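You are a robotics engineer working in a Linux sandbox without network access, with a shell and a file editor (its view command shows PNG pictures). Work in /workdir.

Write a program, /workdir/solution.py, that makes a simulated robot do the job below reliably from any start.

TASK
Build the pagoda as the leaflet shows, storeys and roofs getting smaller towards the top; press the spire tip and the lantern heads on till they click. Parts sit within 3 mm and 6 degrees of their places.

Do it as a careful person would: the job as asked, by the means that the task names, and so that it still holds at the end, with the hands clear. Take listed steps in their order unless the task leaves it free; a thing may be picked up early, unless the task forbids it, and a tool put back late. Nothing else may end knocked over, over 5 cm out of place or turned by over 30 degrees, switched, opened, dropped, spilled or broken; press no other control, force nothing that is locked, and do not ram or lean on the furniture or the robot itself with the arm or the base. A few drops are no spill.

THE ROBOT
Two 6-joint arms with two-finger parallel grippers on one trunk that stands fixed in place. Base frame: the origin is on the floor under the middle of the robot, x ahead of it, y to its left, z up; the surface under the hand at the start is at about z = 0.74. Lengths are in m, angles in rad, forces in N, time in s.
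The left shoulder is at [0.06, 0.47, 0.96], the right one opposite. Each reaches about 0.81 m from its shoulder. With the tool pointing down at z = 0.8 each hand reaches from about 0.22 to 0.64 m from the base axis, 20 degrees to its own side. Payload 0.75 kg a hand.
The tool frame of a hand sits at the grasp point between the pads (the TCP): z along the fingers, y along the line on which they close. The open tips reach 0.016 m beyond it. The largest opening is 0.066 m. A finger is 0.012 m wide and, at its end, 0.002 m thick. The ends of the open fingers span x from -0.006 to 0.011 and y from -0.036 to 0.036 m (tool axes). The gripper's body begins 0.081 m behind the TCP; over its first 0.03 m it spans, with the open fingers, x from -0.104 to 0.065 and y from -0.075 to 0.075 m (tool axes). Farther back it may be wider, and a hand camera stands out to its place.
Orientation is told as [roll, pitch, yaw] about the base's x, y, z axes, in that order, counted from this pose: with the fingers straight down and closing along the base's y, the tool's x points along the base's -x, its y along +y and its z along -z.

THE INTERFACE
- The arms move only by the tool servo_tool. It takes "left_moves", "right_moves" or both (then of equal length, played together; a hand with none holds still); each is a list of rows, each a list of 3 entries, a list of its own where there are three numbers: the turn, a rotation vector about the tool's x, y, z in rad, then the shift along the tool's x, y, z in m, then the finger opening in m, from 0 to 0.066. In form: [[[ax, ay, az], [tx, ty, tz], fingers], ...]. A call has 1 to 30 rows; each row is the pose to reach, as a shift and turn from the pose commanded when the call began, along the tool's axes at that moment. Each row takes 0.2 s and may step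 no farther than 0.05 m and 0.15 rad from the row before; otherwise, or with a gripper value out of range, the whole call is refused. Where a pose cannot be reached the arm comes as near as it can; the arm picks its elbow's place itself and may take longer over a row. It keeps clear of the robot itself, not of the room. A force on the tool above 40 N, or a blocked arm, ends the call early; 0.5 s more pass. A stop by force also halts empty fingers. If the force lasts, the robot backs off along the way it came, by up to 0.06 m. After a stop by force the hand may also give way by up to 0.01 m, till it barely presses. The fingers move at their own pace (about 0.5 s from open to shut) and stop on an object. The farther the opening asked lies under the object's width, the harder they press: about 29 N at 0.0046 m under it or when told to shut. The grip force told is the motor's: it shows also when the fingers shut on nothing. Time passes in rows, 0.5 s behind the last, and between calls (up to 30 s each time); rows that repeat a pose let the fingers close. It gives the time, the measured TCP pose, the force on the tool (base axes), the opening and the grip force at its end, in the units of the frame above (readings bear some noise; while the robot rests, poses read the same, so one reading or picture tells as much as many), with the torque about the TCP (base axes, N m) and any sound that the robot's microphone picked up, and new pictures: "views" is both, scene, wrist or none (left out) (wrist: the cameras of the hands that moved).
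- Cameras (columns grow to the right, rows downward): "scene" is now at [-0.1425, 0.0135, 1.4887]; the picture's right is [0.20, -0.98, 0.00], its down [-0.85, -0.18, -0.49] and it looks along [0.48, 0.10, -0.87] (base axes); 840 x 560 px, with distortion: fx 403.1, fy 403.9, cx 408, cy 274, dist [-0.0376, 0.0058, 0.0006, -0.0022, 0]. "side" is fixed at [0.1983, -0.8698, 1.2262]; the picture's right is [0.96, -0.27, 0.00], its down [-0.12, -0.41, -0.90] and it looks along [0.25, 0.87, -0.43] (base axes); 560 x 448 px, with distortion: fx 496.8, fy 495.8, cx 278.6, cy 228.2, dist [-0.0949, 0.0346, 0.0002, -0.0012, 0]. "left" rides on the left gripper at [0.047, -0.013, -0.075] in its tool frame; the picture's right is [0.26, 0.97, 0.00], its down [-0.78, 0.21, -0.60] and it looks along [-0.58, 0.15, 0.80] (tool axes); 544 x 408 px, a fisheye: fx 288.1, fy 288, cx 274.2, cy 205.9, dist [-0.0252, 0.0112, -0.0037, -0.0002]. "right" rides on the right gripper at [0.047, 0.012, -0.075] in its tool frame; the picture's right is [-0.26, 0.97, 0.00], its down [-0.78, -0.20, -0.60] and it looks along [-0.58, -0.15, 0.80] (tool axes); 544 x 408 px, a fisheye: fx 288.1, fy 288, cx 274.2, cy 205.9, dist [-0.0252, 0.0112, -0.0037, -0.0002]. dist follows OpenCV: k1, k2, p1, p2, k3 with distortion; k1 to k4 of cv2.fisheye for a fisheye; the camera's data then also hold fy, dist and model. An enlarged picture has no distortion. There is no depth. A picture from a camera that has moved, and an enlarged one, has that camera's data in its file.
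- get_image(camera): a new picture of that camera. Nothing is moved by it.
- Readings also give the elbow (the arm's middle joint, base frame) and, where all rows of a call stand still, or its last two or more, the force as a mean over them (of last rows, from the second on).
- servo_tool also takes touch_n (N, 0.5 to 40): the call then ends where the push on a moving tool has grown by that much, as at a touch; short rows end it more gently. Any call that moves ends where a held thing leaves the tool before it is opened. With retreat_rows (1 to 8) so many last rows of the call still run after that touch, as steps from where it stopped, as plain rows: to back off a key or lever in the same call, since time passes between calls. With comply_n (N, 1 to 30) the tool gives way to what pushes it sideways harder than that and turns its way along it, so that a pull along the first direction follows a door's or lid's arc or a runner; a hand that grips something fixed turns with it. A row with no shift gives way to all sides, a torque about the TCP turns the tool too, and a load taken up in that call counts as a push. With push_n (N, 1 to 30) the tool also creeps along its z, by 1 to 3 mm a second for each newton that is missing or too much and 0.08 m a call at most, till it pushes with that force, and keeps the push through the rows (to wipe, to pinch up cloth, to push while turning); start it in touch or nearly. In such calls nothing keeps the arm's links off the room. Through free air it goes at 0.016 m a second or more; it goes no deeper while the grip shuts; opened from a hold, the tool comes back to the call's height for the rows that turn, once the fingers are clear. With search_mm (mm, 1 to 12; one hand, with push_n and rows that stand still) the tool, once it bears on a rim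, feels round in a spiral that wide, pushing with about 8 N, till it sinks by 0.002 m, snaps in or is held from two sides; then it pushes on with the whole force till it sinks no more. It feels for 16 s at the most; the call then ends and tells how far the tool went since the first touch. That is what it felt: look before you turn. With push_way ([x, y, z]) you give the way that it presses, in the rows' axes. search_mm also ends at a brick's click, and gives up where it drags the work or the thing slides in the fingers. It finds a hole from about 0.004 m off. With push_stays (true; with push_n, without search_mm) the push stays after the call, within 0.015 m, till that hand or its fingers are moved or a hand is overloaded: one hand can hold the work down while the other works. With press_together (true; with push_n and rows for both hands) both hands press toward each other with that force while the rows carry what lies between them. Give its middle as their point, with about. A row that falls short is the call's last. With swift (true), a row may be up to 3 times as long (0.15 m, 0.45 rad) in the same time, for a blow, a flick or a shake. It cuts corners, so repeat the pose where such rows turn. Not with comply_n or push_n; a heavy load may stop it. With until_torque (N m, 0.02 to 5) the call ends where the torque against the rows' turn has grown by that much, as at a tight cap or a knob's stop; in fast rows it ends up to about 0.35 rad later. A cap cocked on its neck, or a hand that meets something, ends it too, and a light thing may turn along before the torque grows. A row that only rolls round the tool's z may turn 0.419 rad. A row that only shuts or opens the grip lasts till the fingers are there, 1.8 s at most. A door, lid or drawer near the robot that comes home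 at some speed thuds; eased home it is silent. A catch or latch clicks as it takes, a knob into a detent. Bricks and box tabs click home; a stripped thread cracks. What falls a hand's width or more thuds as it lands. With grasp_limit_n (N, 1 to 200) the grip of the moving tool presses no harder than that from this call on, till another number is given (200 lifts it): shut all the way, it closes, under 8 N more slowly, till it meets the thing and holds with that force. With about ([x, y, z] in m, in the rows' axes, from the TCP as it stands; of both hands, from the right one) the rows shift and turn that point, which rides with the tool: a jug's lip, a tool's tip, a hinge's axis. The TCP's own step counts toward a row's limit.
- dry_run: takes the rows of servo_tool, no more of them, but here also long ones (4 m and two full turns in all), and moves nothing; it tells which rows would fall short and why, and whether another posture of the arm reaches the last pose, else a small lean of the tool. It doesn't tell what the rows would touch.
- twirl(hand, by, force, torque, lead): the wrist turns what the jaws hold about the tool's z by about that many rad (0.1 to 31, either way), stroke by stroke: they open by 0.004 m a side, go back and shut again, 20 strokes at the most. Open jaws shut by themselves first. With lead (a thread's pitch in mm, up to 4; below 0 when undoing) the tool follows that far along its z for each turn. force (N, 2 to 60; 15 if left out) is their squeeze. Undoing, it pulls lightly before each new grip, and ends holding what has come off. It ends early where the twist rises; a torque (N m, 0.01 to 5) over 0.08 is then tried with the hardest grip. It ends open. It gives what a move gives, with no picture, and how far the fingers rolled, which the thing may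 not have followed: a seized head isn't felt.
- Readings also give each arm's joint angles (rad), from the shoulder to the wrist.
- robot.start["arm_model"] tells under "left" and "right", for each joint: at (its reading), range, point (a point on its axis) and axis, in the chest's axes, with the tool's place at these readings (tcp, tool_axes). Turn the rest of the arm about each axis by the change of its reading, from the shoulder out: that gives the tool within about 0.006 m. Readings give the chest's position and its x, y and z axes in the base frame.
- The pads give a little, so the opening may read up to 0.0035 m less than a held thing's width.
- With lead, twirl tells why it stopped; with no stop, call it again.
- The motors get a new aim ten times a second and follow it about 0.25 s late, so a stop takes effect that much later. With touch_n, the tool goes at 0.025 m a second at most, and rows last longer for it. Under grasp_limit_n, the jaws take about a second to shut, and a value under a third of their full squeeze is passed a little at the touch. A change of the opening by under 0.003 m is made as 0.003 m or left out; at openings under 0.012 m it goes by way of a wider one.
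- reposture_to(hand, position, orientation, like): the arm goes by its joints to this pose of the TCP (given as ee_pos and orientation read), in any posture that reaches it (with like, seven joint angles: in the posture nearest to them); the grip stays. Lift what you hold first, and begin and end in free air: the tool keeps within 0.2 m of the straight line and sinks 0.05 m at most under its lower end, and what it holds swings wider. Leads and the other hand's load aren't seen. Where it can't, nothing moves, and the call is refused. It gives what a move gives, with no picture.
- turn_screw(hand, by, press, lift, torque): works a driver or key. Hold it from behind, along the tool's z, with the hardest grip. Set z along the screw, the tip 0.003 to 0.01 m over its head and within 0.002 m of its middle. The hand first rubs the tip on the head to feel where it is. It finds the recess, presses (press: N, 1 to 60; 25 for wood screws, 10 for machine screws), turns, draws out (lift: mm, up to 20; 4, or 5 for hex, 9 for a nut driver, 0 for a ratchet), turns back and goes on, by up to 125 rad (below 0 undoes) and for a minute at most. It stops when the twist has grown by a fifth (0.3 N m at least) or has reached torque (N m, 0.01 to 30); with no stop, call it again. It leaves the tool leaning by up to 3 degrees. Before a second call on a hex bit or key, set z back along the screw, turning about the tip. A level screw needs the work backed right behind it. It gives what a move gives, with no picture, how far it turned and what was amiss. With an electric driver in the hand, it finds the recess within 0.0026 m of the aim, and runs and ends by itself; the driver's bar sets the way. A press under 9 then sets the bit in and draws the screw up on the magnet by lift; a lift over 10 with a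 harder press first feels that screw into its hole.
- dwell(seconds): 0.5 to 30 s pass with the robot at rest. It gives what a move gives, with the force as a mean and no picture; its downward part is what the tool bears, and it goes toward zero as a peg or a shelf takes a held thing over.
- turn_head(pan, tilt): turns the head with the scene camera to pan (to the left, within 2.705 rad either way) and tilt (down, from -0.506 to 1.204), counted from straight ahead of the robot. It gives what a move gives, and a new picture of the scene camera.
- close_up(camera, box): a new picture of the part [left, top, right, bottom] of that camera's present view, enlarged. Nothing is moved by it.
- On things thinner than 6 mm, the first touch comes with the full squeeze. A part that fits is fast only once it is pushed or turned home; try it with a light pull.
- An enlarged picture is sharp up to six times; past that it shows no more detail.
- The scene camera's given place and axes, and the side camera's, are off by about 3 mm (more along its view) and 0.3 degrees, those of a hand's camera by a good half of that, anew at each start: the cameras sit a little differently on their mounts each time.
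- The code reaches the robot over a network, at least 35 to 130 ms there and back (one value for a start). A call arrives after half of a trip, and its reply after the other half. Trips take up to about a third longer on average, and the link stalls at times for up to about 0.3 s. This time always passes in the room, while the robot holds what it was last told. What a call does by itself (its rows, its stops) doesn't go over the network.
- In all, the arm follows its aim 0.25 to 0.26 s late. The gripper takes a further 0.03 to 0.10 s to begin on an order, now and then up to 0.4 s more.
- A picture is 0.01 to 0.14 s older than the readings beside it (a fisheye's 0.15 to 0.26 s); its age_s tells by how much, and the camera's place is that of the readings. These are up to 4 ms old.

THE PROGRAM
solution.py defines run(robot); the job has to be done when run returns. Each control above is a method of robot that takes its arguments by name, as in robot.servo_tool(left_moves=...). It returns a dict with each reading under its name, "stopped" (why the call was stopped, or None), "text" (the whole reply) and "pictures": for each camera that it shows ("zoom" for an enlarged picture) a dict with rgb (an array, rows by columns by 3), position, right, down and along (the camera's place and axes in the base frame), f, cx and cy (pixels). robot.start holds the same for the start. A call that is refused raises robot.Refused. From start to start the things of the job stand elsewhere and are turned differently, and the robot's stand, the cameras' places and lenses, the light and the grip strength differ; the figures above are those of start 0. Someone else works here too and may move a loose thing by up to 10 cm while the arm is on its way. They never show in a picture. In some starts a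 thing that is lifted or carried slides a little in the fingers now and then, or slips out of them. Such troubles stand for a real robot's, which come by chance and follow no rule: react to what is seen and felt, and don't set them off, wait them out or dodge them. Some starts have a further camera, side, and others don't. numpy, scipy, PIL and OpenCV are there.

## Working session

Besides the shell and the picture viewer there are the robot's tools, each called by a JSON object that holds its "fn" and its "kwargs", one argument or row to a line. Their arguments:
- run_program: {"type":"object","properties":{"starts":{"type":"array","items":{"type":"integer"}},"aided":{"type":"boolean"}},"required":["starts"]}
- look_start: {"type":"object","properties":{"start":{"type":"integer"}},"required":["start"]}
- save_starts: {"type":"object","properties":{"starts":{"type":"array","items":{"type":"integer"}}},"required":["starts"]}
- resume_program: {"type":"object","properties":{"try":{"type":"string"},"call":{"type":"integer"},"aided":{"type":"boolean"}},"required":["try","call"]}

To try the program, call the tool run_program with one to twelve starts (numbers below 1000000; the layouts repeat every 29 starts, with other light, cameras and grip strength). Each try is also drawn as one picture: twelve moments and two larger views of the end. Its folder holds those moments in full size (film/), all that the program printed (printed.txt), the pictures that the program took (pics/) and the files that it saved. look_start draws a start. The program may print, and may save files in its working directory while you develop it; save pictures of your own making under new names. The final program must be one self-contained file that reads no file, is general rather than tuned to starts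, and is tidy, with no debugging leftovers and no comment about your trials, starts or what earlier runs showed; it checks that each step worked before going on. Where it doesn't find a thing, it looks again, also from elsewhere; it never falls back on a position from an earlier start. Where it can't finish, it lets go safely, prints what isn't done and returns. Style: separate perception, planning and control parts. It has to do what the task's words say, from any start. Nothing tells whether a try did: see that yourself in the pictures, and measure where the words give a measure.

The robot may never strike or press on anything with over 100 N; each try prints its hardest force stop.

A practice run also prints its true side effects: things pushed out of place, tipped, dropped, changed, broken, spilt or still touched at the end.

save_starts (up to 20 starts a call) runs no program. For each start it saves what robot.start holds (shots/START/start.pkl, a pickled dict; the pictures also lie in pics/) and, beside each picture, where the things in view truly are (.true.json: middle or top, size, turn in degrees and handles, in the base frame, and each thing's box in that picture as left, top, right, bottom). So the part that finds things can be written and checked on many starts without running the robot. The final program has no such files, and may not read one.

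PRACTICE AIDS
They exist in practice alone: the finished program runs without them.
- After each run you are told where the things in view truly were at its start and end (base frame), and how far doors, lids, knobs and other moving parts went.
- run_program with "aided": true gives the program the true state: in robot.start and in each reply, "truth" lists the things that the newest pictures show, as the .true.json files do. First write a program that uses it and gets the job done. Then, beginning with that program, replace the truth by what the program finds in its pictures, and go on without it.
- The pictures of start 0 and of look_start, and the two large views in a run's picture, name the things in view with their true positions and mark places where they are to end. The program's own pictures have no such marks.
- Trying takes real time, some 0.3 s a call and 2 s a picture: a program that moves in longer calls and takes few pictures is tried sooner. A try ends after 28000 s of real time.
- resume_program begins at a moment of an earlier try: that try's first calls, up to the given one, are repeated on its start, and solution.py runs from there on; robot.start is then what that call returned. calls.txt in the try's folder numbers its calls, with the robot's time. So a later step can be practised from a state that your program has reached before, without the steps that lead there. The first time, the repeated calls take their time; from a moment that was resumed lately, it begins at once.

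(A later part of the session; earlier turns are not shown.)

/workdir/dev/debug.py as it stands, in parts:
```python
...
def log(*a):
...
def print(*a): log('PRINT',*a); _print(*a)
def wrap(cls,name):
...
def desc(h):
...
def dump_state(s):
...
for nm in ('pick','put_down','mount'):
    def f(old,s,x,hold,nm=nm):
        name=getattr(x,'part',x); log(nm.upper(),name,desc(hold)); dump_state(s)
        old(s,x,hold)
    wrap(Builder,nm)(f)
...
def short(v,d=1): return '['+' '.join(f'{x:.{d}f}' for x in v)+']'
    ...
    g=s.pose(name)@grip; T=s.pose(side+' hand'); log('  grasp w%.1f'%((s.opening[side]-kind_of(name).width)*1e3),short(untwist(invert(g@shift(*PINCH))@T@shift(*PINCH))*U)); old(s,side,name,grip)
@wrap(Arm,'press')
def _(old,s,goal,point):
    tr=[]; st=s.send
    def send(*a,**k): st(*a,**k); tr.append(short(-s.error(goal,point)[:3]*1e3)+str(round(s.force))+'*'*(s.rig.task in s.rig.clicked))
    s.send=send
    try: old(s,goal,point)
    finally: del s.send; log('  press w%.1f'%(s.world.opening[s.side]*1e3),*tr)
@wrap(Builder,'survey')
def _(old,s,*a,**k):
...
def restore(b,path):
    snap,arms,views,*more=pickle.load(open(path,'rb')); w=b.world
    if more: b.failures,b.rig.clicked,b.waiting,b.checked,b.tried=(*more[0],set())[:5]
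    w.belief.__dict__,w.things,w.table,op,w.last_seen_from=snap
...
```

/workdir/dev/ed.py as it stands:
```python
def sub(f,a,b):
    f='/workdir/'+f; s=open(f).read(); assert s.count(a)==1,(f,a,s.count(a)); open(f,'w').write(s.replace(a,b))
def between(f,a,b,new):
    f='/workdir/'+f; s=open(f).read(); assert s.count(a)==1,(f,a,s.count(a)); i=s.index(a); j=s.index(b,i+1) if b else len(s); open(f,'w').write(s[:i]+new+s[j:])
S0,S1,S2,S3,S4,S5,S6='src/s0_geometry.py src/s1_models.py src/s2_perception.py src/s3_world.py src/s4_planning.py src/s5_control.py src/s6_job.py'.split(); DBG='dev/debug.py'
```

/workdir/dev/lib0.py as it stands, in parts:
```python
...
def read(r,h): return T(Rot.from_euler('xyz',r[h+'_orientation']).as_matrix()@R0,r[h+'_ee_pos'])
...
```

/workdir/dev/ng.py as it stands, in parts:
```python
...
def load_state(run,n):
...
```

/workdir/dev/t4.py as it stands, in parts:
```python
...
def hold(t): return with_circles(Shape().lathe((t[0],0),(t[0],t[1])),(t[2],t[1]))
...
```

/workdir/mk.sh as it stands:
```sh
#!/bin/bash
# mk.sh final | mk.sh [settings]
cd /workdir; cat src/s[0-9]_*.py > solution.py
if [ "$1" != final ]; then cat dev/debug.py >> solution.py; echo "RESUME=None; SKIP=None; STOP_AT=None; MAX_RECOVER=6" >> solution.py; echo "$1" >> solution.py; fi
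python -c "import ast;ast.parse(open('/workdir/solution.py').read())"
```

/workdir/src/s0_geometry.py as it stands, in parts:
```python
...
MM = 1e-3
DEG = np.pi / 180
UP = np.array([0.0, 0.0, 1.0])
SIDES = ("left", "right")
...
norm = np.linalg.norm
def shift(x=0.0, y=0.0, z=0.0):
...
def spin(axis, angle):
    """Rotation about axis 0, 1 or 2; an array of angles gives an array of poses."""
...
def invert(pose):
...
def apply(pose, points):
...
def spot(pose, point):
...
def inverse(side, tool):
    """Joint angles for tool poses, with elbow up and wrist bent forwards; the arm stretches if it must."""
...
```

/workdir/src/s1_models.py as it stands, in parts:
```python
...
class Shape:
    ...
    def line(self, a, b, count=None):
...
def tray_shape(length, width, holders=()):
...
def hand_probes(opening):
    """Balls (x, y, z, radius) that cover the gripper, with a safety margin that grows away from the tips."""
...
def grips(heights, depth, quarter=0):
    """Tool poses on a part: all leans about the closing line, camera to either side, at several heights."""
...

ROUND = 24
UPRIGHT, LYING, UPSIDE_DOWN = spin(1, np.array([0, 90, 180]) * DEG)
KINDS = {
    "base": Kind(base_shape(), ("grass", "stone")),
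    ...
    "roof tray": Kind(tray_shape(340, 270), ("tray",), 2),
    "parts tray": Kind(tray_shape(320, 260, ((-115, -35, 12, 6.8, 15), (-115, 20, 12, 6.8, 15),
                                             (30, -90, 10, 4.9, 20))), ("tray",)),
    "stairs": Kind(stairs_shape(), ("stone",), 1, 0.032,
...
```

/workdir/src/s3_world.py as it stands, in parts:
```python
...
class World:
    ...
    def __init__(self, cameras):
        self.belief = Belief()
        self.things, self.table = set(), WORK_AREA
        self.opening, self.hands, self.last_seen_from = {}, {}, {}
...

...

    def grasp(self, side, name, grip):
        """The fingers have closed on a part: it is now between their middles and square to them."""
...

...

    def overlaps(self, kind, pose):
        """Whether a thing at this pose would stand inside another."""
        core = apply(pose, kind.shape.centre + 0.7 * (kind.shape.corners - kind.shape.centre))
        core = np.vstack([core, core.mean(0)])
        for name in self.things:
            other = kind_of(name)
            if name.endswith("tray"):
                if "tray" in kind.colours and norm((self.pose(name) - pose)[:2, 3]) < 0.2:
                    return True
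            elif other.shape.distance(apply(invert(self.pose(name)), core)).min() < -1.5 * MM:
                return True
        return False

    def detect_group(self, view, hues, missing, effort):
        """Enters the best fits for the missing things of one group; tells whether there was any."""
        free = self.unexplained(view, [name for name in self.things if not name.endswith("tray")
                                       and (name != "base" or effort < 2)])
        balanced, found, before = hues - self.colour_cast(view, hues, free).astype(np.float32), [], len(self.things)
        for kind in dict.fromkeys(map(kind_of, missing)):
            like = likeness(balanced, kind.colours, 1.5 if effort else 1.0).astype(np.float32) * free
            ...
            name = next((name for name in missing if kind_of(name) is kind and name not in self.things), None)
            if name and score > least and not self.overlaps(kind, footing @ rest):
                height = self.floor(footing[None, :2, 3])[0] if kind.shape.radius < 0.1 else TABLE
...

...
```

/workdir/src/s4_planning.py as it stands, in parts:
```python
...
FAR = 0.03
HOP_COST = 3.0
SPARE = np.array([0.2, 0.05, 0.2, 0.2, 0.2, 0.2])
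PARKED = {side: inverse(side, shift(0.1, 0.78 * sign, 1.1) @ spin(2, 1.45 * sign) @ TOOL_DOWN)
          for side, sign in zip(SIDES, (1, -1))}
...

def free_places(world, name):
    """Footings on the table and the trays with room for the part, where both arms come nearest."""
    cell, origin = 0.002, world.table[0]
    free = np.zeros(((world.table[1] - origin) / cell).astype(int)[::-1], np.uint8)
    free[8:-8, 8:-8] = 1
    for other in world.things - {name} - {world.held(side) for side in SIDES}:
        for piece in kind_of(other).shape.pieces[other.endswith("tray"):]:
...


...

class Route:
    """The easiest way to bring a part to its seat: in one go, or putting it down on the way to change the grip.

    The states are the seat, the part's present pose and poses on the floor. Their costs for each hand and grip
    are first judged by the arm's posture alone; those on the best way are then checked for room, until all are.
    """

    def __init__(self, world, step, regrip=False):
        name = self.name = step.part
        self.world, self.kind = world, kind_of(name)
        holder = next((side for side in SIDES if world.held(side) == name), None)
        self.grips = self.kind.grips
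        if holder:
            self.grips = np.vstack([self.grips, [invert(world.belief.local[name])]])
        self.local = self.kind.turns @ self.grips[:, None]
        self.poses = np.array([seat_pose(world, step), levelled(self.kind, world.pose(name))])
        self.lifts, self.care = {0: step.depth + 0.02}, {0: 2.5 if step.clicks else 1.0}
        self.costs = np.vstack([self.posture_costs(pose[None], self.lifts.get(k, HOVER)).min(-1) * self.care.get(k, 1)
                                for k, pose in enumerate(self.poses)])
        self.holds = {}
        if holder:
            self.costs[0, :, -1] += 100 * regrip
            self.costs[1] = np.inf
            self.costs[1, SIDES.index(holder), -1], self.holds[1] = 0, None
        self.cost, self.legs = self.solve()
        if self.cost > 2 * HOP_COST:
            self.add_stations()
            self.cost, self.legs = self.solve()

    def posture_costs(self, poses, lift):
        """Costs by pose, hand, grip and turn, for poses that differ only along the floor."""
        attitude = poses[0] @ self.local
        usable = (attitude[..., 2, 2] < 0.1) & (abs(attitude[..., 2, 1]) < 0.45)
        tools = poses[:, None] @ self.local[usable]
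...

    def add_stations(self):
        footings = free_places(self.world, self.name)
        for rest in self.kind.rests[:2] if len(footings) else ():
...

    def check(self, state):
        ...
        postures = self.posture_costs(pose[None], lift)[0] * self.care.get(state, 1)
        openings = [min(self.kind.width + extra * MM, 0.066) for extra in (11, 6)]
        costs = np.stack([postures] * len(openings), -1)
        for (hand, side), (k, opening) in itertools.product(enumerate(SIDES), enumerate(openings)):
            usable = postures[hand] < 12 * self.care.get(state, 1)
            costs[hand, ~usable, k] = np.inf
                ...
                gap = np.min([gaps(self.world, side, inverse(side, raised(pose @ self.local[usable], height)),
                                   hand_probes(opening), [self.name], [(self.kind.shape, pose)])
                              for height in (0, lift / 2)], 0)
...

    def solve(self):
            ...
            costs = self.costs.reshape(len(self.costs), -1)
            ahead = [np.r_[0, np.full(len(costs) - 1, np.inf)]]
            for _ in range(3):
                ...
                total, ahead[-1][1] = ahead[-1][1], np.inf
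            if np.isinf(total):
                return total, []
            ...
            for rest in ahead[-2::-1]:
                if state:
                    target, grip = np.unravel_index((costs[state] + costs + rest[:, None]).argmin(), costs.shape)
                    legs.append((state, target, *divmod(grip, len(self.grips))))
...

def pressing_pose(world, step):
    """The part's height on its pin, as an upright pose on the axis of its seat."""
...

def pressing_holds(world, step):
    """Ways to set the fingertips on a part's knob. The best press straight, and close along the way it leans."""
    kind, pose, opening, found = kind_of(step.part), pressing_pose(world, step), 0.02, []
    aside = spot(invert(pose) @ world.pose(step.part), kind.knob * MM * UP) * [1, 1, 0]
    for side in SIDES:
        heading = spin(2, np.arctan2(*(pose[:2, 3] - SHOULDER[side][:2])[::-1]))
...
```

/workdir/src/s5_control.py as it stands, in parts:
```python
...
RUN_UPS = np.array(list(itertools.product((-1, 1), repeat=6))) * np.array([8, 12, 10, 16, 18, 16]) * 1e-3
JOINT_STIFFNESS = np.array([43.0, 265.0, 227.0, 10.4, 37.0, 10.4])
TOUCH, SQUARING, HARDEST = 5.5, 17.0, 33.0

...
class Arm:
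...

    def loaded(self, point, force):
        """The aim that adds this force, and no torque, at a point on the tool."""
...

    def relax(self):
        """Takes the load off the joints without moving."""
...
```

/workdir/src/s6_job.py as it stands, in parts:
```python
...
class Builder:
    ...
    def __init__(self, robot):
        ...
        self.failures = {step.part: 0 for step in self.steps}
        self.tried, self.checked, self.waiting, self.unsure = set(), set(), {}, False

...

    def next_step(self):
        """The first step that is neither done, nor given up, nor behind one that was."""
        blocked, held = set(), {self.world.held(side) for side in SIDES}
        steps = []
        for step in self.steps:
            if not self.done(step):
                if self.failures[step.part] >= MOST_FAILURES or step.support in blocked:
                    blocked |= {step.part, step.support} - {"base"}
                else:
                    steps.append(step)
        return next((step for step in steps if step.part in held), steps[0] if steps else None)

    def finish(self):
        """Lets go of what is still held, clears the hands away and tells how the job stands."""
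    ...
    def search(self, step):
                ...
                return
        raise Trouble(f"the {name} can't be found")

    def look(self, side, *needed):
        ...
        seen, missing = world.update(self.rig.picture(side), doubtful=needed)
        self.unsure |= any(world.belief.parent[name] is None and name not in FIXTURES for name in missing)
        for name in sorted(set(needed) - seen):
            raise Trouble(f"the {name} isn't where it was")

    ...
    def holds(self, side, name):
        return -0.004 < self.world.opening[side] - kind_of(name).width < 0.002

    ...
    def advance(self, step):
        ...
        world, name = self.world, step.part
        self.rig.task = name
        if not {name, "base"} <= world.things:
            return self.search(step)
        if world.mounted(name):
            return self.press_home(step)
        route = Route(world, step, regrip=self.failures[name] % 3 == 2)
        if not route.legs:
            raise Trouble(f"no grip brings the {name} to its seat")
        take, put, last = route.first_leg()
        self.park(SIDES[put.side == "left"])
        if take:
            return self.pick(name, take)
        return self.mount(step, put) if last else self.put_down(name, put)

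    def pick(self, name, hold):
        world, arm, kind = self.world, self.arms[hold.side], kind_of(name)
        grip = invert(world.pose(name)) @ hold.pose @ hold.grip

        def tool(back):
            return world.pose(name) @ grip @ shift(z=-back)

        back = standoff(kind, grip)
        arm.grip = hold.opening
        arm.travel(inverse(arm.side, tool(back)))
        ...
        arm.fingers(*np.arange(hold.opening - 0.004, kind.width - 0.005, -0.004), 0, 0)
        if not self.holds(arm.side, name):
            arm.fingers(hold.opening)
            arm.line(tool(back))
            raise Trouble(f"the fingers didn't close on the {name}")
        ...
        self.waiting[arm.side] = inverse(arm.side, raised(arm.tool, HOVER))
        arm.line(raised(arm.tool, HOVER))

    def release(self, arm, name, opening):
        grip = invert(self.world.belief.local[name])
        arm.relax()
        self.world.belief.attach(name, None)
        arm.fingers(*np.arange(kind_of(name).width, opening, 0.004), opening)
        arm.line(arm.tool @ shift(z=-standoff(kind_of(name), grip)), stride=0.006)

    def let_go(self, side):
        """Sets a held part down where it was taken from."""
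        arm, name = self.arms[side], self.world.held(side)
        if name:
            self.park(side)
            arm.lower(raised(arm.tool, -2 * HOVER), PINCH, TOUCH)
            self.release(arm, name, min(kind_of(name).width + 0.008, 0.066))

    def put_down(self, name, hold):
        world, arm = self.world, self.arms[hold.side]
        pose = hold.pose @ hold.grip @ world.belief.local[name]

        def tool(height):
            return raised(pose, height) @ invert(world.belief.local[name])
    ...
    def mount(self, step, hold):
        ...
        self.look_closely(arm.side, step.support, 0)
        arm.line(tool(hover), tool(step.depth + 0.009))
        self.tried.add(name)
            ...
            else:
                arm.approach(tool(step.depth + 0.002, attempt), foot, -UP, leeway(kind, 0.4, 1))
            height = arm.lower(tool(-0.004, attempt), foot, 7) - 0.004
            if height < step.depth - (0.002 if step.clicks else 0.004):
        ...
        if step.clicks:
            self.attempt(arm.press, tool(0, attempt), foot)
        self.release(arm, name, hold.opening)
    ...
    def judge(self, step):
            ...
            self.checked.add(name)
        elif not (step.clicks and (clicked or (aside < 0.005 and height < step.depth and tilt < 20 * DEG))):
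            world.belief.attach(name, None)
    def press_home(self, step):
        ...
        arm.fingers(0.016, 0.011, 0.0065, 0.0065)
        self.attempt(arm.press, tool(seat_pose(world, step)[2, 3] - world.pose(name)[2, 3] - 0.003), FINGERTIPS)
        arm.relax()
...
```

```bash
cd /workdir; cp -r src /tmp/src_ctx8 ; python - <<'E'
exec(open('/workdir/dev/ed.py').read())
# ---- control
sub(S5,'''JOINT_STIFFNESS = np.array([43.0, 265.0, 227.0, 10.4, 37.0, 10.4])
TOUCH, SQUARING, HARDEST = 5.5, 17.0, 33.0''','''JOINT_STIFFNESS = np.array([70.0, 265.0, 227.0, 45.0, 65.0, 20.0])
# Forces: a touch, one that sets a part square, the most that a grip holds against, the most that is used.
TOUCH, SQUARING, SLIPPING, HARDEST = 5.5, 14.0, 17.0, 33.0''')
between(S5,'    def loaded(self, point, force):','    def relax(self):','''    def bear_down(self, goal, point, force):
        """Adds this much downward force at a point on the tool, while the wrist steers that point over its goal."""
        reach, aside = self.jacobian(point)[:3], self.error(goal, point)[:2]
        aim = self.aim - force * reach[2] / JOINT_STIFFNESS
        aim[3:5] += np.linalg.lstsq(reach[:2, 3:5], aside * min(0.6, 2 * MM / norm(aside)), rcond=0.1)[0]
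        self.set_aim(aim)

    def lower(self, goal, point, firm, stride=0.004):
        """Goes down to the goal in short steps, or until something bears a firm push. Tells how far above it ends."""
        height, stuck = -self.error(goal, point)[2], 0
        while height > 1.2 * MM and stuck < 7 and self.force < firm + (0 if stuck else 4):
            if self.force > TOUCH:
                self.bear_down(goal, point, 2.5)
            else:
                self.step(self.reading_for(raised(goal, max(height - stride, 0) - stuck * MM)))
            before, height = height, -self.error(goal, point)[2]
            stuck = stuck + 1 if before - height < MM else 0
        return height

    def press(self, goal, point, most):
        """Pushes down towards the goal, harder and harder until it clicks, then on to set the part square.

        The push grows only while the point is over its goal. It ends if the point slips aside or sinks too deep.
        """
        held_firm, nearest = 0, np.inf
        for _ in range(40):
            error, clicked = self.error(goal, point), self.rig.task in self.rig.clicked
            aside, firm = norm(error[:2]), self.force > (SQUARING if clicked else most)
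            held_firm, nearest = held_firm + firm, min(nearest, aside)
            if held_firm > 2 or aside > nearest + 0.005 or error[2] > 0.003 * clicked:
                break
            self.bear_down(goal, point, 0.0 if firm or aside > 1.2 * MM else 3.0)
        for _ in range(8):
            if self.force > 1.5 * TOUCH:
                self.bear_down(goal, point, -min(0.4 * self.force, 7.0))

''')
# ---- planning
between(S4,'def free_places(world, name):','    free = np.zeros','''def free_places(world, name, vacated):
    """Footings on the table and the trays with room for the part, where both arms come nearest."""
    cell, origin = 0.002, world.table[0]
''')
sub(S4,"for other in world.things - {name} - {world.held(side) for side in SIDES}:","for other in world.things - {vacated} - {world.held(side) for side in SIDES}:")
between(S4,'class Route:','    def posture_costs(self','''class Route:
    """The easiest way to bring a part to its seat: in one go, or putting it down on the way to change the grip.

    The states are the seat, the part's present pose and poses on the floor. Their costs for each hand and grip
    are first judged by the arm's posture alone; those on the best way are then checked for room, until all are.
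    A route aside ends anywhere on the floor. With a skew, the part is taken as if it were turned by that much.
    """

    def __init__(self, world, step, aside=False, regrip=False, skew=0.0):
        name = self.name = step.part
        self.world, self.step, self.kind, self.aside, self.skew = world, step, kind_of(name), aside, skew
        holder = next((side for side in SIDES if world.held(side) == name), None)
        self.grips, self.extras = self.kind.grips, (24, 17, 11) if skew or regrip else (11, 6)
        if holder:
            self.grips = np.vstack([self.grips, [invert(world.belief.local[name])]])
        self.local = self.kind.turns @ self.grips[:, None]
        centre = spot(world.pose(name), self.kind.shape.centre)
        here = shift(*centre) @ spin(2, skew) @ shift(*-centre) @ levelled(self.kind, world.pose(name))
        self.poses = np.array([here if aside else seat_pose(world, step), here])
        self.lifts, self.care = {0: step.depth + 0.02}, {0: 2.5 if step.clicks else 1.0}
        self.costs = np.vstack([self.posture_costs(pose[None], self.lifts.get(k, HOVER)).min(-1) * self.care.get(k, 1)
                                for k, pose in enumerate(self.poses)])
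        self.holds = {}
        if holder:
            self.costs[0, :, -1] += 100 * regrip
            self.costs[1] = np.inf
            self.costs[1, SIDES.index(holder), -1], self.holds[1] = 0, None
        self.cost, self.legs = self.solve()
        if self.cost > 2 * HOP_COST and np.isfinite(self.costs[1]).any():
            self.add_stations()
            self.cost, self.legs = self.solve()

''')
sub(S4,"footings = free_places(self.world, self.name)","footings = free_places(self.world, self.name, None if self.aside else self.name)")
sub(S4,"for extra in (11, 6)]","for extra in self.extras]")
sub(S4,'''        costs = np.stack([postures] * len(openings), -1)
''','''        costs = np.stack([postures] * len(openings), -1)
        itself = self.kind.shape, self.world.pose(self.name) if state == 1 else pose
''')
sub(S4,"hand_probes(opening), [self.name], [(self.kind.shape, pose)])","hand_probes(opening), [self.name], [itself])")
between(S4,"            ahead = [np.r_[0,","            if np.isinf(total):",'''            ends = np.arange(len(costs)) > 1 if self.aside else np.arange(len(costs)) == 0
            ahead = [np.where(ends, 0, np.inf)]
            for _ in range(1 if self.aside else 3):
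                ahead.append(np.where(ends, 0, (costs + (costs + ahead[-1][:, None]).min(0)).min(1) + HOP_COST))
                total, ahead[-1][1] = ahead[-1][1], np.inf
''')
sub(S4,"                if state:\n","                if not ends[state]:\n")
between(S4,"def pressing_pose(world, step):","def pressing_holds",'''def plan(world, steps, step, regrip):
    """The route for a step's part or, if another part is in its way, the route aside for that one; else None."""
    name, shape, seat = step.part, kind_of(step.part).shape, seat_pose(world, step)
    held = {world.held(side) for side in SIDES} - {None}

    def distance(other, pose):
        return shape.distance(apply(invert(pose) @ world.pose(other.part), kind_of(other.part).shape.points)).min()

    loose = [other for other in steps if other is not step and world.loose(other.part)]
    blockers = [other for other in loose if distance(other, seat) < 2 * MM]
    for skew in () if blockers else SKEWS[:1 if held else None]:
        route = Route(world, step, regrip=regrip, skew=skew)
        if route.legs:
            return route
    nearness = {other.part: min(distance(other, seat), distance(other, world.pose(name))) for other in loose}
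    neighbours = sorted((other for other in loose if nearness[other.part] < 0.04), key=lambda each: nearness[each.part])
    routes = (Route(world, other, aside=True) for other in ([step] if held else neighbours))
    return next((route for route in routes if route.legs), None)


def pressing_pose(world, step):
    """The upright pose that has its knob where the part has it."""
    knob = kind_of(step.part).knob * MM * UP
    return shift(*spot(world.pose(step.part), knob) - knob)


''')
sub(S4,"    aside = spot(invert(pose) @ world.pose(step.part), kind.knob * MM * UP) * [1, 1, 0]\n","    aside = (pose - seat_pose(world, step))[:3, 3] * [1, 1, 0]\n")
sub(S4,"HOP_COST = 3.0\n","HOP_COST = 3.0\nSKEWS = np.array([0, 10, -10, 20, -20, 30, -30]) * DEG\n")
# ---- world
sub(S3,'''    def grasp(self, side, name, grip):''','''    def loose(self, name):
        return name in self.things and self.belief.parent[name] is None

    def dismiss(self, name):
        """A close look has shown that a thing isn't there, whatever the head camera makes of that place."""
        self.things.remove(name)
        self.mirages.append((kind_of(name), spot(self.pose(name), kind_of(name).shape.centre)))

    def grasp(self, side, name, grip):''')
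sub(S3,"self.things, self.table = set(), WORK_AREA","self.things, self.mirages, self.table = set(), [], WORK_AREA")
between(S3,"    def overlaps(self, kind, pose):","    def detect_group",'''    def overlaps(self, kind, pose):
        """Whether a thing at this pose would stand inside another. Only slim things fit into the trays' holders."""
        core = apply(pose, kind.shape.centre + 0.7 * (kind.shape.corners - kind.shape.centre))
        core = np.vstack([core, core.mean(0)])
        for name in self.things:
            local = apply(invert(self.pose(name)), core)
            if not name.endswith("tray"):
                if kind_of(name).shape.distance(local).min() < -1.5 * MM:
                    return True
            elif "tray" in kind.colours:
                if norm(local[-1, :2]) < 0.2:
                    return True
            elif name == "parts tray":
                if any(norm(local[-1, :2] / MM - [x, y]) < radius and kind.width / MM > 2 * bore
                       for x, y, radius, bore, _ in HOLDERS):
                    return True
        return False

''')
sub(S3,'''            if name and score > least and not self.overlaps(kind, footing @ rest):''','''            mirage = view.camera == "scene" and any(other is kind and norm(centre[:2] - footing[:2, 3]) < 0.01
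                                                    for other, centre in self.mirages)
            if name and score > least and not mirage and not self.overlaps(kind, footing @ rest):''')
sub(S1,'''    "parts tray": Kind(tray_shape(320, 260, ((-115, -35, 12, 6.8, 15), (-115, 20, 12, 6.8, 15),
                                             (30, -90, 10, 4.9, 20))), ("tray",)),''','''    "parts tray": Kind(tray_shape(320, 260, HOLDERS), ("tray",)),''')
sub(S1,"ROUND = 24\n","ROUND = 24\nHOLDERS = ((-115, -35, 12, 6.8, 15), (-115, 20, 12, 6.8, 15), (30, -90, 10, 4.9, 20))\n")
# ---- job
between(S6,"    def next_step(self):","    def finish(self):",'''    def next_step(self):
        """The first step that is neither done, nor given up, nor behind one that was."""
        blocked = set()
        for step in self.steps:
            if not self.done(step):
                if self.failures[step.part] < MOST_FAILURES and step.support not in blocked:
                    return step
                blocked |= {step.part, step.support} - {"base"}
        return None

''')
sub(S6,"self.tried, self.checked, self.waiting, self.unsure = set(), set(), {}, False","self.tried, self.checked, self.waiting = set(), set(), {}\n        self.unsure, self.skew = False, 0.0")
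sub(S6,'''        raise Trouble(f"the {name} can't be found")''','''        world.mirages.clear()
        raise Trouble(f"the {name} can't be found")''')
sub(S6,'''        self.unsure |= any(world.belief.parent[name] is None and name not in FIXTURES for name in missing)
        for name in sorted(set(needed) - seen):
''','''        self.unsure |= any(world.loose(name) and name not in FIXTURES for name in missing)
        for name in sorted(set(needed) - seen):
            if world.loose(name) and name != "base":
                world.dismiss(name)
''')
sub(S6,"return -0.004 < self.world.opening[side] - kind_of(name).width < 0.002","return -0.004 < self.world.opening[side] - kind_of(name).width < 0.002 + 0.04 * abs(self.skew)")
between(S6,"        self.rig.task = name\n","        grip = invert(world.pose(name)) @ hold.pose",'''        self.rig.task = name
        for side in SIDES:
            if world.held(side) not in (None, name):
                return self.let_go(side)
        if not {name, "base"} <= world.things:
            return self.search(step)
        if world.mounted(name):
            return self.press_home(step)
        route = plan(world, self.steps, step, regrip=bool(self.skew) or self.failures[name] % 3 == 2)
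        if route is None:
            raise Trouble(f"no grip brings the {name} to its seat")
        return self.follow(route)

    def follow(self, route):
        take, put, last = route.first_leg()
        self.park(SIDES[put.side == "left"])
        if take:
            return self.pick(route.name, take, route.skew)
        return self.mount(route.step, put) if last else self.put_down(route.name, put)

    def pick(self, name, hold, skew):
        world, arm, kind = self.world, self.arms[hold.side], kind_of(name)
''')
sub(S6,'''        if not self.holds(arm.side, name):
            arm.fingers(hold.opening)
''','''        self.skew = skew
        if not self.holds(arm.side, name):
            self.skew = 0.0
            arm.fingers(hold.opening)
''')
sub(S6,'''        arm.line(raised(arm.tool, HOVER))

    def release(self, arm, name, opening):
        grip = invert(self.world.belief.local[name])
        arm.relax()
        self.world.belief.attach(name, None)
        arm.fingers(*np.arange(kind_of(name).width, opening, 0.004), opening)
''','''        arm.line(raised(arm.tool, HOVER))
        if skew:
            world.belief.loosen(name, world.on_floor(name, 3, 3, 1, 2, 2, abs(skew) / DEG))
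            self.look(arm.side, name)

    def release(self, arm, name, opening):
        grip, self.skew = invert(self.world.belief.local[name]), 0.0
        arm.relax()
        self.world.belief.attach(name, None)
        arm.fingers(*np.arange(self.world.opening[arm.side] + 0.001, opening, 0.004), opening)
''')
between(S6,"    def let_go(self, side):","    def put_down",'''    def let_go(self, side):
        """Sets a held part down on a free place or, failing that, where it was taken from."""
        arm, name = self.arms[side], self.world.held(side)
        for step in self.steps:
            if step.part == name:
                route = Route(self.world, step, aside=True, regrip=True)
                if route.legs and self.attempt(self.follow, route) or not self.world.held(side):
                    return
                self.park(side)
                arm.lower(raised(arm.tool, -2 * HOVER), PINCH, TOUCH)
                self.release(arm, name, min(kind_of(name).width + 0.008, 0.066))

''')
sub(S6,'''                arm.approach(tool(step.depth + 0.002, attempt), foot, -UP, leeway(kind, 0.4, 1))
            height = arm.lower(tool(-0.004, attempt), foot, 7) - 0.004''','''                arm.approach(tool(step.depth + (0.0045 if step.clicks else 0.002), attempt), foot, -UP,
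                             leeway(kind, 0.4, 1))
            height = arm.lower(tool(-0.004, attempt), foot, 7, 0.003 if step.clicks else 0.004) - 0.004''')
sub(S6,"self.attempt(arm.press, tool(0, attempt), foot)","self.attempt(arm.press, tool(MM, attempt), foot, SLIPPING)")
sub(S6,"        arm.line(tool(hover), tool(step.depth + 0.009))","        arm.line(tool(hover), tool(step.depth + 0.01))")
sub(S6,"elif not (step.clicks and (clicked or (aside < 0.005 and height < step.depth and tilt < 20 * DEG))):","elif not (step.clicks and (clicked or (aside < 0.012 and -0.004 < height < step.depth and tilt < 22 * DEG))):")
sub(S6,"        self.attempt(arm.press, tool(seat_pose(world, step)[2, 3] - world.pose(name)[2, 3] - 0.003), FINGERTIPS)","        self.attempt(arm.press, shift(*seat_pose(world, step)[:3, 3] - 0.003 * UP) @ hold.grip, FINGERTIPS, HARDEST)")
# ---- debug
sub(DBG,'''    def f(old,s,x,hold,nm=nm):
        name=getattr(x,'part',x); log(nm.upper(),name,desc(hold)); dump_state(s)
        old(s,x,hold)''','''    def f(old,s,x,hold,*a,nm=nm):
        name=getattr(x,'part',x); log(nm.upper(),name,desc(hold),*['skew %.0f'%(v/DEG) for v in a if v]); dump_state(s)
        old(s,x,hold,*a)''')
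between(DBG,"@wrap(Arm,'press')","@wrap(Builder,'survey')",'''@wrap(Arm,'press')
def _(old,s,goal,point,*b):
    tr=[]; st=s.set_aim
    def send(*a,**k): st(*a,**k); tr.append(short(-s.error(goal,point)[:3]*1e3)+str(round(s.force))+'*'*(s.rig.task in s.rig.clicked))
    s.set_aim=send
    try: old(s,goal,point,*b)
    finally: del s.set_aim; log('  press w%.1f'%(s.world.opening[s.side]*1e3),*tr)
''')
E
sed -i 's/MAX_RECOVER=6/MAX_RECOVER=25/' mk.sh
grep -n "width" src/s1_models.py | head; python dev/ng.py 023_start3 543 storey_4 | head -1
cat > dev/ng3.py <<'E'
__name__='x'
exec(open('/workdir/dev/ng.py').read())
steps=leaflet_steps()
for run,n,name in (('023_start3',543,'storey 4'),('023_start5',648,'storey 5'),('023_start8',343,'storey 1')):
    w=load_state(run,n); step=[s for s in steps if s.part==name][0]; t=time.time(); r=plan(w,steps,step,False)
    take,put,last=r.first_leg(); T=take.pose@take.grip
    print(run,r.name,r.skew/DEG,r.cost,r.legs,take.side,take.opening,inverse(take.side,T),put.pose[:3,3],time.time()-t)
E
python dev/ng3.py
```

```text
5:def rectangle(width, depth, z, y=0.0, x=0.0):
6:    return np.array([[x + a * width / 2, y + b * depth / 2, z] for a, b in ((-1, -1), (1, -1), (1, 1), (-1, 1))])
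132:def storey_shape(width):
133:    shape = Shape().block(rectangle(width, width, 0), rectangle(width, width, 24))
138:            window = [[x * width, -width / 2, z] for x, z in ((a, 3.3), (b, 3.3), (b, 19.3), (a, 19.3))]
144:def roof_shape(width, top):
146:    eave = np.c_[along * width / 2, np.full(11, -width / 2), 12 + 4.2 * abs(along) ** 3]
150:    shape.solid(rectangle(width - 1, width - 1, 8), rectangle(width - 1, width - 1, 11.5), rectangle(23, 23, 21.5))
158:def tray_shape(length, width, holders=()):
159:    shape = Shape().solid(rectangle(length, width, 0), rectangle(length, width, 6))
cost 13.490550518035889 [(1, np.int64(7), np.int64(1), np.int64(13)), (np.int64(7), np.int64(0), np.int64(0), np.int64(12))] 0.6231725215911865
023_start3 storey 4 0.0 13.490550518035889 [(1, np.int64(7), np.int64(1), np.int64(13)), (np.int64(7), np.int64(0), np.int64(0), np.int64(12))] right 0.052000000000000005 [ 0.83   1.164  0.694 -0.465  0.965 -2.102] [ 0.348 -0.041  0.746] 0.6322853565216064
023_start5 storey 5 20.0 16.47833824157715 [(1, np.int64(33), np.int64(1), np.int64(8)), (np.int64(33), np.int64(0), np.int64(0), np.int64(12))] right 0.060000000000000005 [ 0.515  1.11   0.931 -0.794  0.537  1.122] [0.335 0.062 0.74 ] 1.7353761196136475
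023_start8 storey 1 0.0 12.902441263198853 [(1, np.int64(9), np.int64(1), np.int64(13)), (np.int64(9), np.int64(0), np.int64(0), np.int64(11))] right 0.066 [0.574 1.14  0.766 0.3   0.774 2.554] [0.287 0.096 0.746] 0.721031665802002/workdir/src/s4_planning.py:267: RuntimeWarning: invalid value encountered in subtract
  self.costs[state] = costs.min(-1) + np.nan_to_num(self.costs[state] - postures.min(-1), posinf=0)
/workdir/src/s4_planning.py:267: RuntimeWarning: invalid value encountered in subtract
  self.costs[state] = costs.min(-1) + np.nan_to_num(self.costs[state] - postures.min(-1), posinf=0)
```

```bash
cd /workdir; python - <<'E'
exec(open('/workdir/dev/ed.py').read())
sub(S4,'''        self.costs[state] = costs.min(-1) + np.nan_to_num(self.costs[state] - postures.min(-1), posinf=0)
''','''        self.costs[state] += costs.min(-1) - np.nan_to_num(postures.min(-1), posinf=0)
''')
sub(DBG,"    if more: b.failures","    if more: b.failures")
E
python dev/ng3.py; ./mk.sh "RESUME='/workdir/runs/023_start24/state208.pkl'; STOP_AT='head 2'; MAX_RECOVER=2"
```

```text
023_start3 storey 4 0.0 13.490550518035889 [(1, np.int64(7), np.int64(1), np.int64(13)), (np.int64(7), np.int64(0), np.int64(0), np.int64(12))] right 0.052000000000000005 [ 0.83   1.164  0.694 -0.465  0.965 -2.102] [ 0.348 -0.041  0.746] 0.6146283149719238
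023_start5 storey 5 20.0 16.47833824157715 [(1, np.int64(33), np.int64(1), np.int64(8)), (np.int64(33), np.int64(0), np.int64(0), np.int64(12))] right 0.060000000000000005 [ 0.515  1.11   0.931 -0.794  0.537  1.122] [0.335 0.062 0.74 ] 1.5474069118499756
023_start8 storey 1 0.0 12.902441263198853 [(1, np.int64(9), np.int64(1), np.int64(13)), (np.int64(9), np.int64(0), np.int64(0), np.int64(11))] right 0.066 [0.574 1.14  0.766 0.3   0.774 2.554] [0.287 0.096 0.746] 0.7649044990539551
```

{"fn": "resume_program", "kwargs": {
  "try": "023_start24",
  "call": 208,
  "aided": true
}}

```text
start 24: the program ran to its end; ended at 444 s after 82 calls; force stops 0; side effects: none; picture: runs/028_start24/film.png
truly, at the start (base frame, m): pagoda base middle [0.405, 0.164, 0.76], turned -83.0 degrees; stone stairs middle [0.28, 0.0, 0.761], turned -90.0 degrees; first storey middle [0.5, -0.17, 0.758], turned -90.0 degrees; first roof middle [0.516, 0.334, 0.762], turned -176.0 degrees; second storey middle [0.425, 0.0, 0.758], turned -90.0 degrees; second roof middle [0.379, 0.358, 0.762], turned -92.0 degrees; third storey middle [0.425, -0.085, 0.758], turned -90.0 degrees; third roof middle [0.558, 0.5, 0.762], turned 9.0 degrees; fourth storey middle [0.491, -0.018, 0.758], turned 56.0 degrees; fourth roof middle [0.308, 0.51, 0.762], turned -92.0 degrees; fifth storey middle [0.599, -0.12, 0.752], turned -4.0 degrees; fifth roof middle [0.416, 0.592, 0.759], turned -119.0 degrees; spire middle [0.425, -0.175, 0.777], turned -90.0 degrees; spire ring middle [0.398, -0.258, 0.746], turned 136.0 degrees; spire ring middle [0.35, -0.055, 0.752], turned -90.0 degrees; spire ring middle [0.364, -0.106, 0.752], turned -5.0 degrees
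truly, at the end (base frame, m): pagoda base middle [0.405, 0.164, 0.76], turned -83.0 degrees; stone stairs middle [0.376, 0.16, 0.761], turned -83.0 degrees; first storey middle [0.5, -0.17, 0.758], turned -90.0 degrees; first roof middle [0.516, 0.334, 0.762], turned -176.0 degrees; second storey middle [0.425, 0.0, 0.758], turned -90.0 degrees; second roof middle [0.379, 0.358, 0.762], turned -92.0 degrees; third storey middle [0.425, -0.085, 0.758], turned -90.0 degrees; third roof middle [0.558, 0.5, 0.762], turned 9.0 degrees; fourth storey middle [0.491, -0.018, 0.758], turned 56.0 degrees; fourth roof middle [0.308, 0.51, 0.762], turned -92.0 degrees; fifth storey middle [0.599, -0.12, 0.752], turned -4.0 degrees; fifth roof middle [0.416, 0.592, 0.759], turned -119.0 degrees; spire middle [0.425, -0.175, 0.777], turned -90.0 degrees; spire ring middle [0.398, -0.258, 0.746], turned 136.0 degrees; spire ring middle [0.35, -0.055, 0.752], turned -90.0 degrees; spire ring middle [0.364, -0.106, 0.752], turned -5.0 degrees
The pagoda is built.
calls 290 looks 13 real 174s cpu 9s
```

```bash
cd /workdir; cat > dev/lg.sh <<'E'
#!/bin/bash
# lg.sh run [width] [regex]
grep -v "look[0-9]* " /workdir/runs/$1/log.txt | grep -E "${3:-.}" | cut -c1-${2:-300}
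E
chmod +x dev/lg.sh; dev/lg.sh 028_start24 900
```

```text
[ 208     5] MOUNT head 2 right [346.  86. 796.] lean30 o36 q[0.99 0.91 1.1  0.49 0.77 2.15]
[ 219    43]   approach up [-0.6 1.5 -0.4] [0.3 -0.3 0.4] n 4 tilt [-0.1 -0.0 0.2]
[ 223    49]   lower [1.2 1.5 -13.3]4 [-0.1 -0.8 -13.0]5 [-0.4 -0.6 -12.9]6 [-0.2 -0.5 -12.8]8 tilt [-0.2 0.1 -0.2]
[ 232    65]   lower [0.4 -0.5 -11.4]4 [0.2 -1.4 -11.3]4 [-0.5 -2.3 -10.7]5 [0.6 -1.7 -10.1]6 [0.0 -0.7 -9.3]10 tilt [-0.2 0.1 -0.2]
[ 238    76]   press w22.8 [-0.3 0.2 4.1]11 [0.2 0.1 3.2]14 [-0.9 -0.2 1.9]16 [-2.4 -1.0 -1.4]16 [-2.4 -0.9 -1.5]14 [-2.1 -0.4 -1.3]8
[ 243    87]   seat head 2 [0.4 -0.9 2.8] tilt 6.6 truth err None
[ 243    87] PRESS head 2
[ 257   115]   approach up [0.6 -0.8 -2.4] [-0.7 -0.6 0.7] [0.6 -0.1 0.2] n 6 tilt [-0.1 -0.2 -0.1]
[ 270   139] REPLY None ['heard: snap']
[ 275   149]   press w7.0 [-2.6 -0.4 6.2]0 [-0.5 -0.4 6.2]0 [0.1 -0.3 6.1]0 [0.1 0.5 6.2]2 [-0.4 0.1 5.7]6 [-0.8 0.7 5.6]7 [-0.5 0.9 5.3]10 [-0.3 -0.1 5.3]13 [0.0 0.1 5.1]15 [-0.4 -0.1 4.4]17 [-1.5 1.8 0.5]18* [-1.6 2.1 0.5]18* [0.1 -0.0 0.3]19* [0.2 0.4 0.4]14* [0.6 0.4 0.5]10* [0.3 0.3 0.6]6*
[ 280   157]   seat head 2 [-0.0 0.9 -0.4] tilt 2.4 truth err None
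[ 280   157] RECOVER
[ 290   174] SURVEY missing [] 2s
[ 290   174] PRINT The pagoda is built.
[ 290   174] PRINT calls 290 looks 13 real 174s cpu 9s
```

```bash
cd /workdir; sed -i 's/TOUCH, SQUARING, SLIPPING, HARDEST = 5.5, 14.0, 17.0, 33.0/TOUCH, SQUARING, SLIPPING, HARDEST = 5.5, 14.0, 12.5, 33.0/' src/s5_control.py
cat > dev/x9.py <<'E'
def SETUP(b):
    begin=b.begin
    def new():
        begin(); w=b.world
        def cost(n):
            if n not in w.things: return 0
            r=Route.__new__(Route); r.kind=k=kind_of(n); r.grips=k.grips; r.local=k.turns@k.grips[:,None]
            return r.posture_costs(w.pose(n)[None],HOVER)[0].min()
        far=max([f'storey {i}' for i in range(1,6)],key=cost); s1=[s for s in b.steps if s.part=='storey 1'][0]; s1.part=far
        b.steps=[s for s in b.steps if s.part.startswith(('post','head'))]+[s1]
    b.begin=new
E
./mk.sh "MAX_RECOVER=7
$(cat dev/x9.py)"
```

```text
(no output)
```

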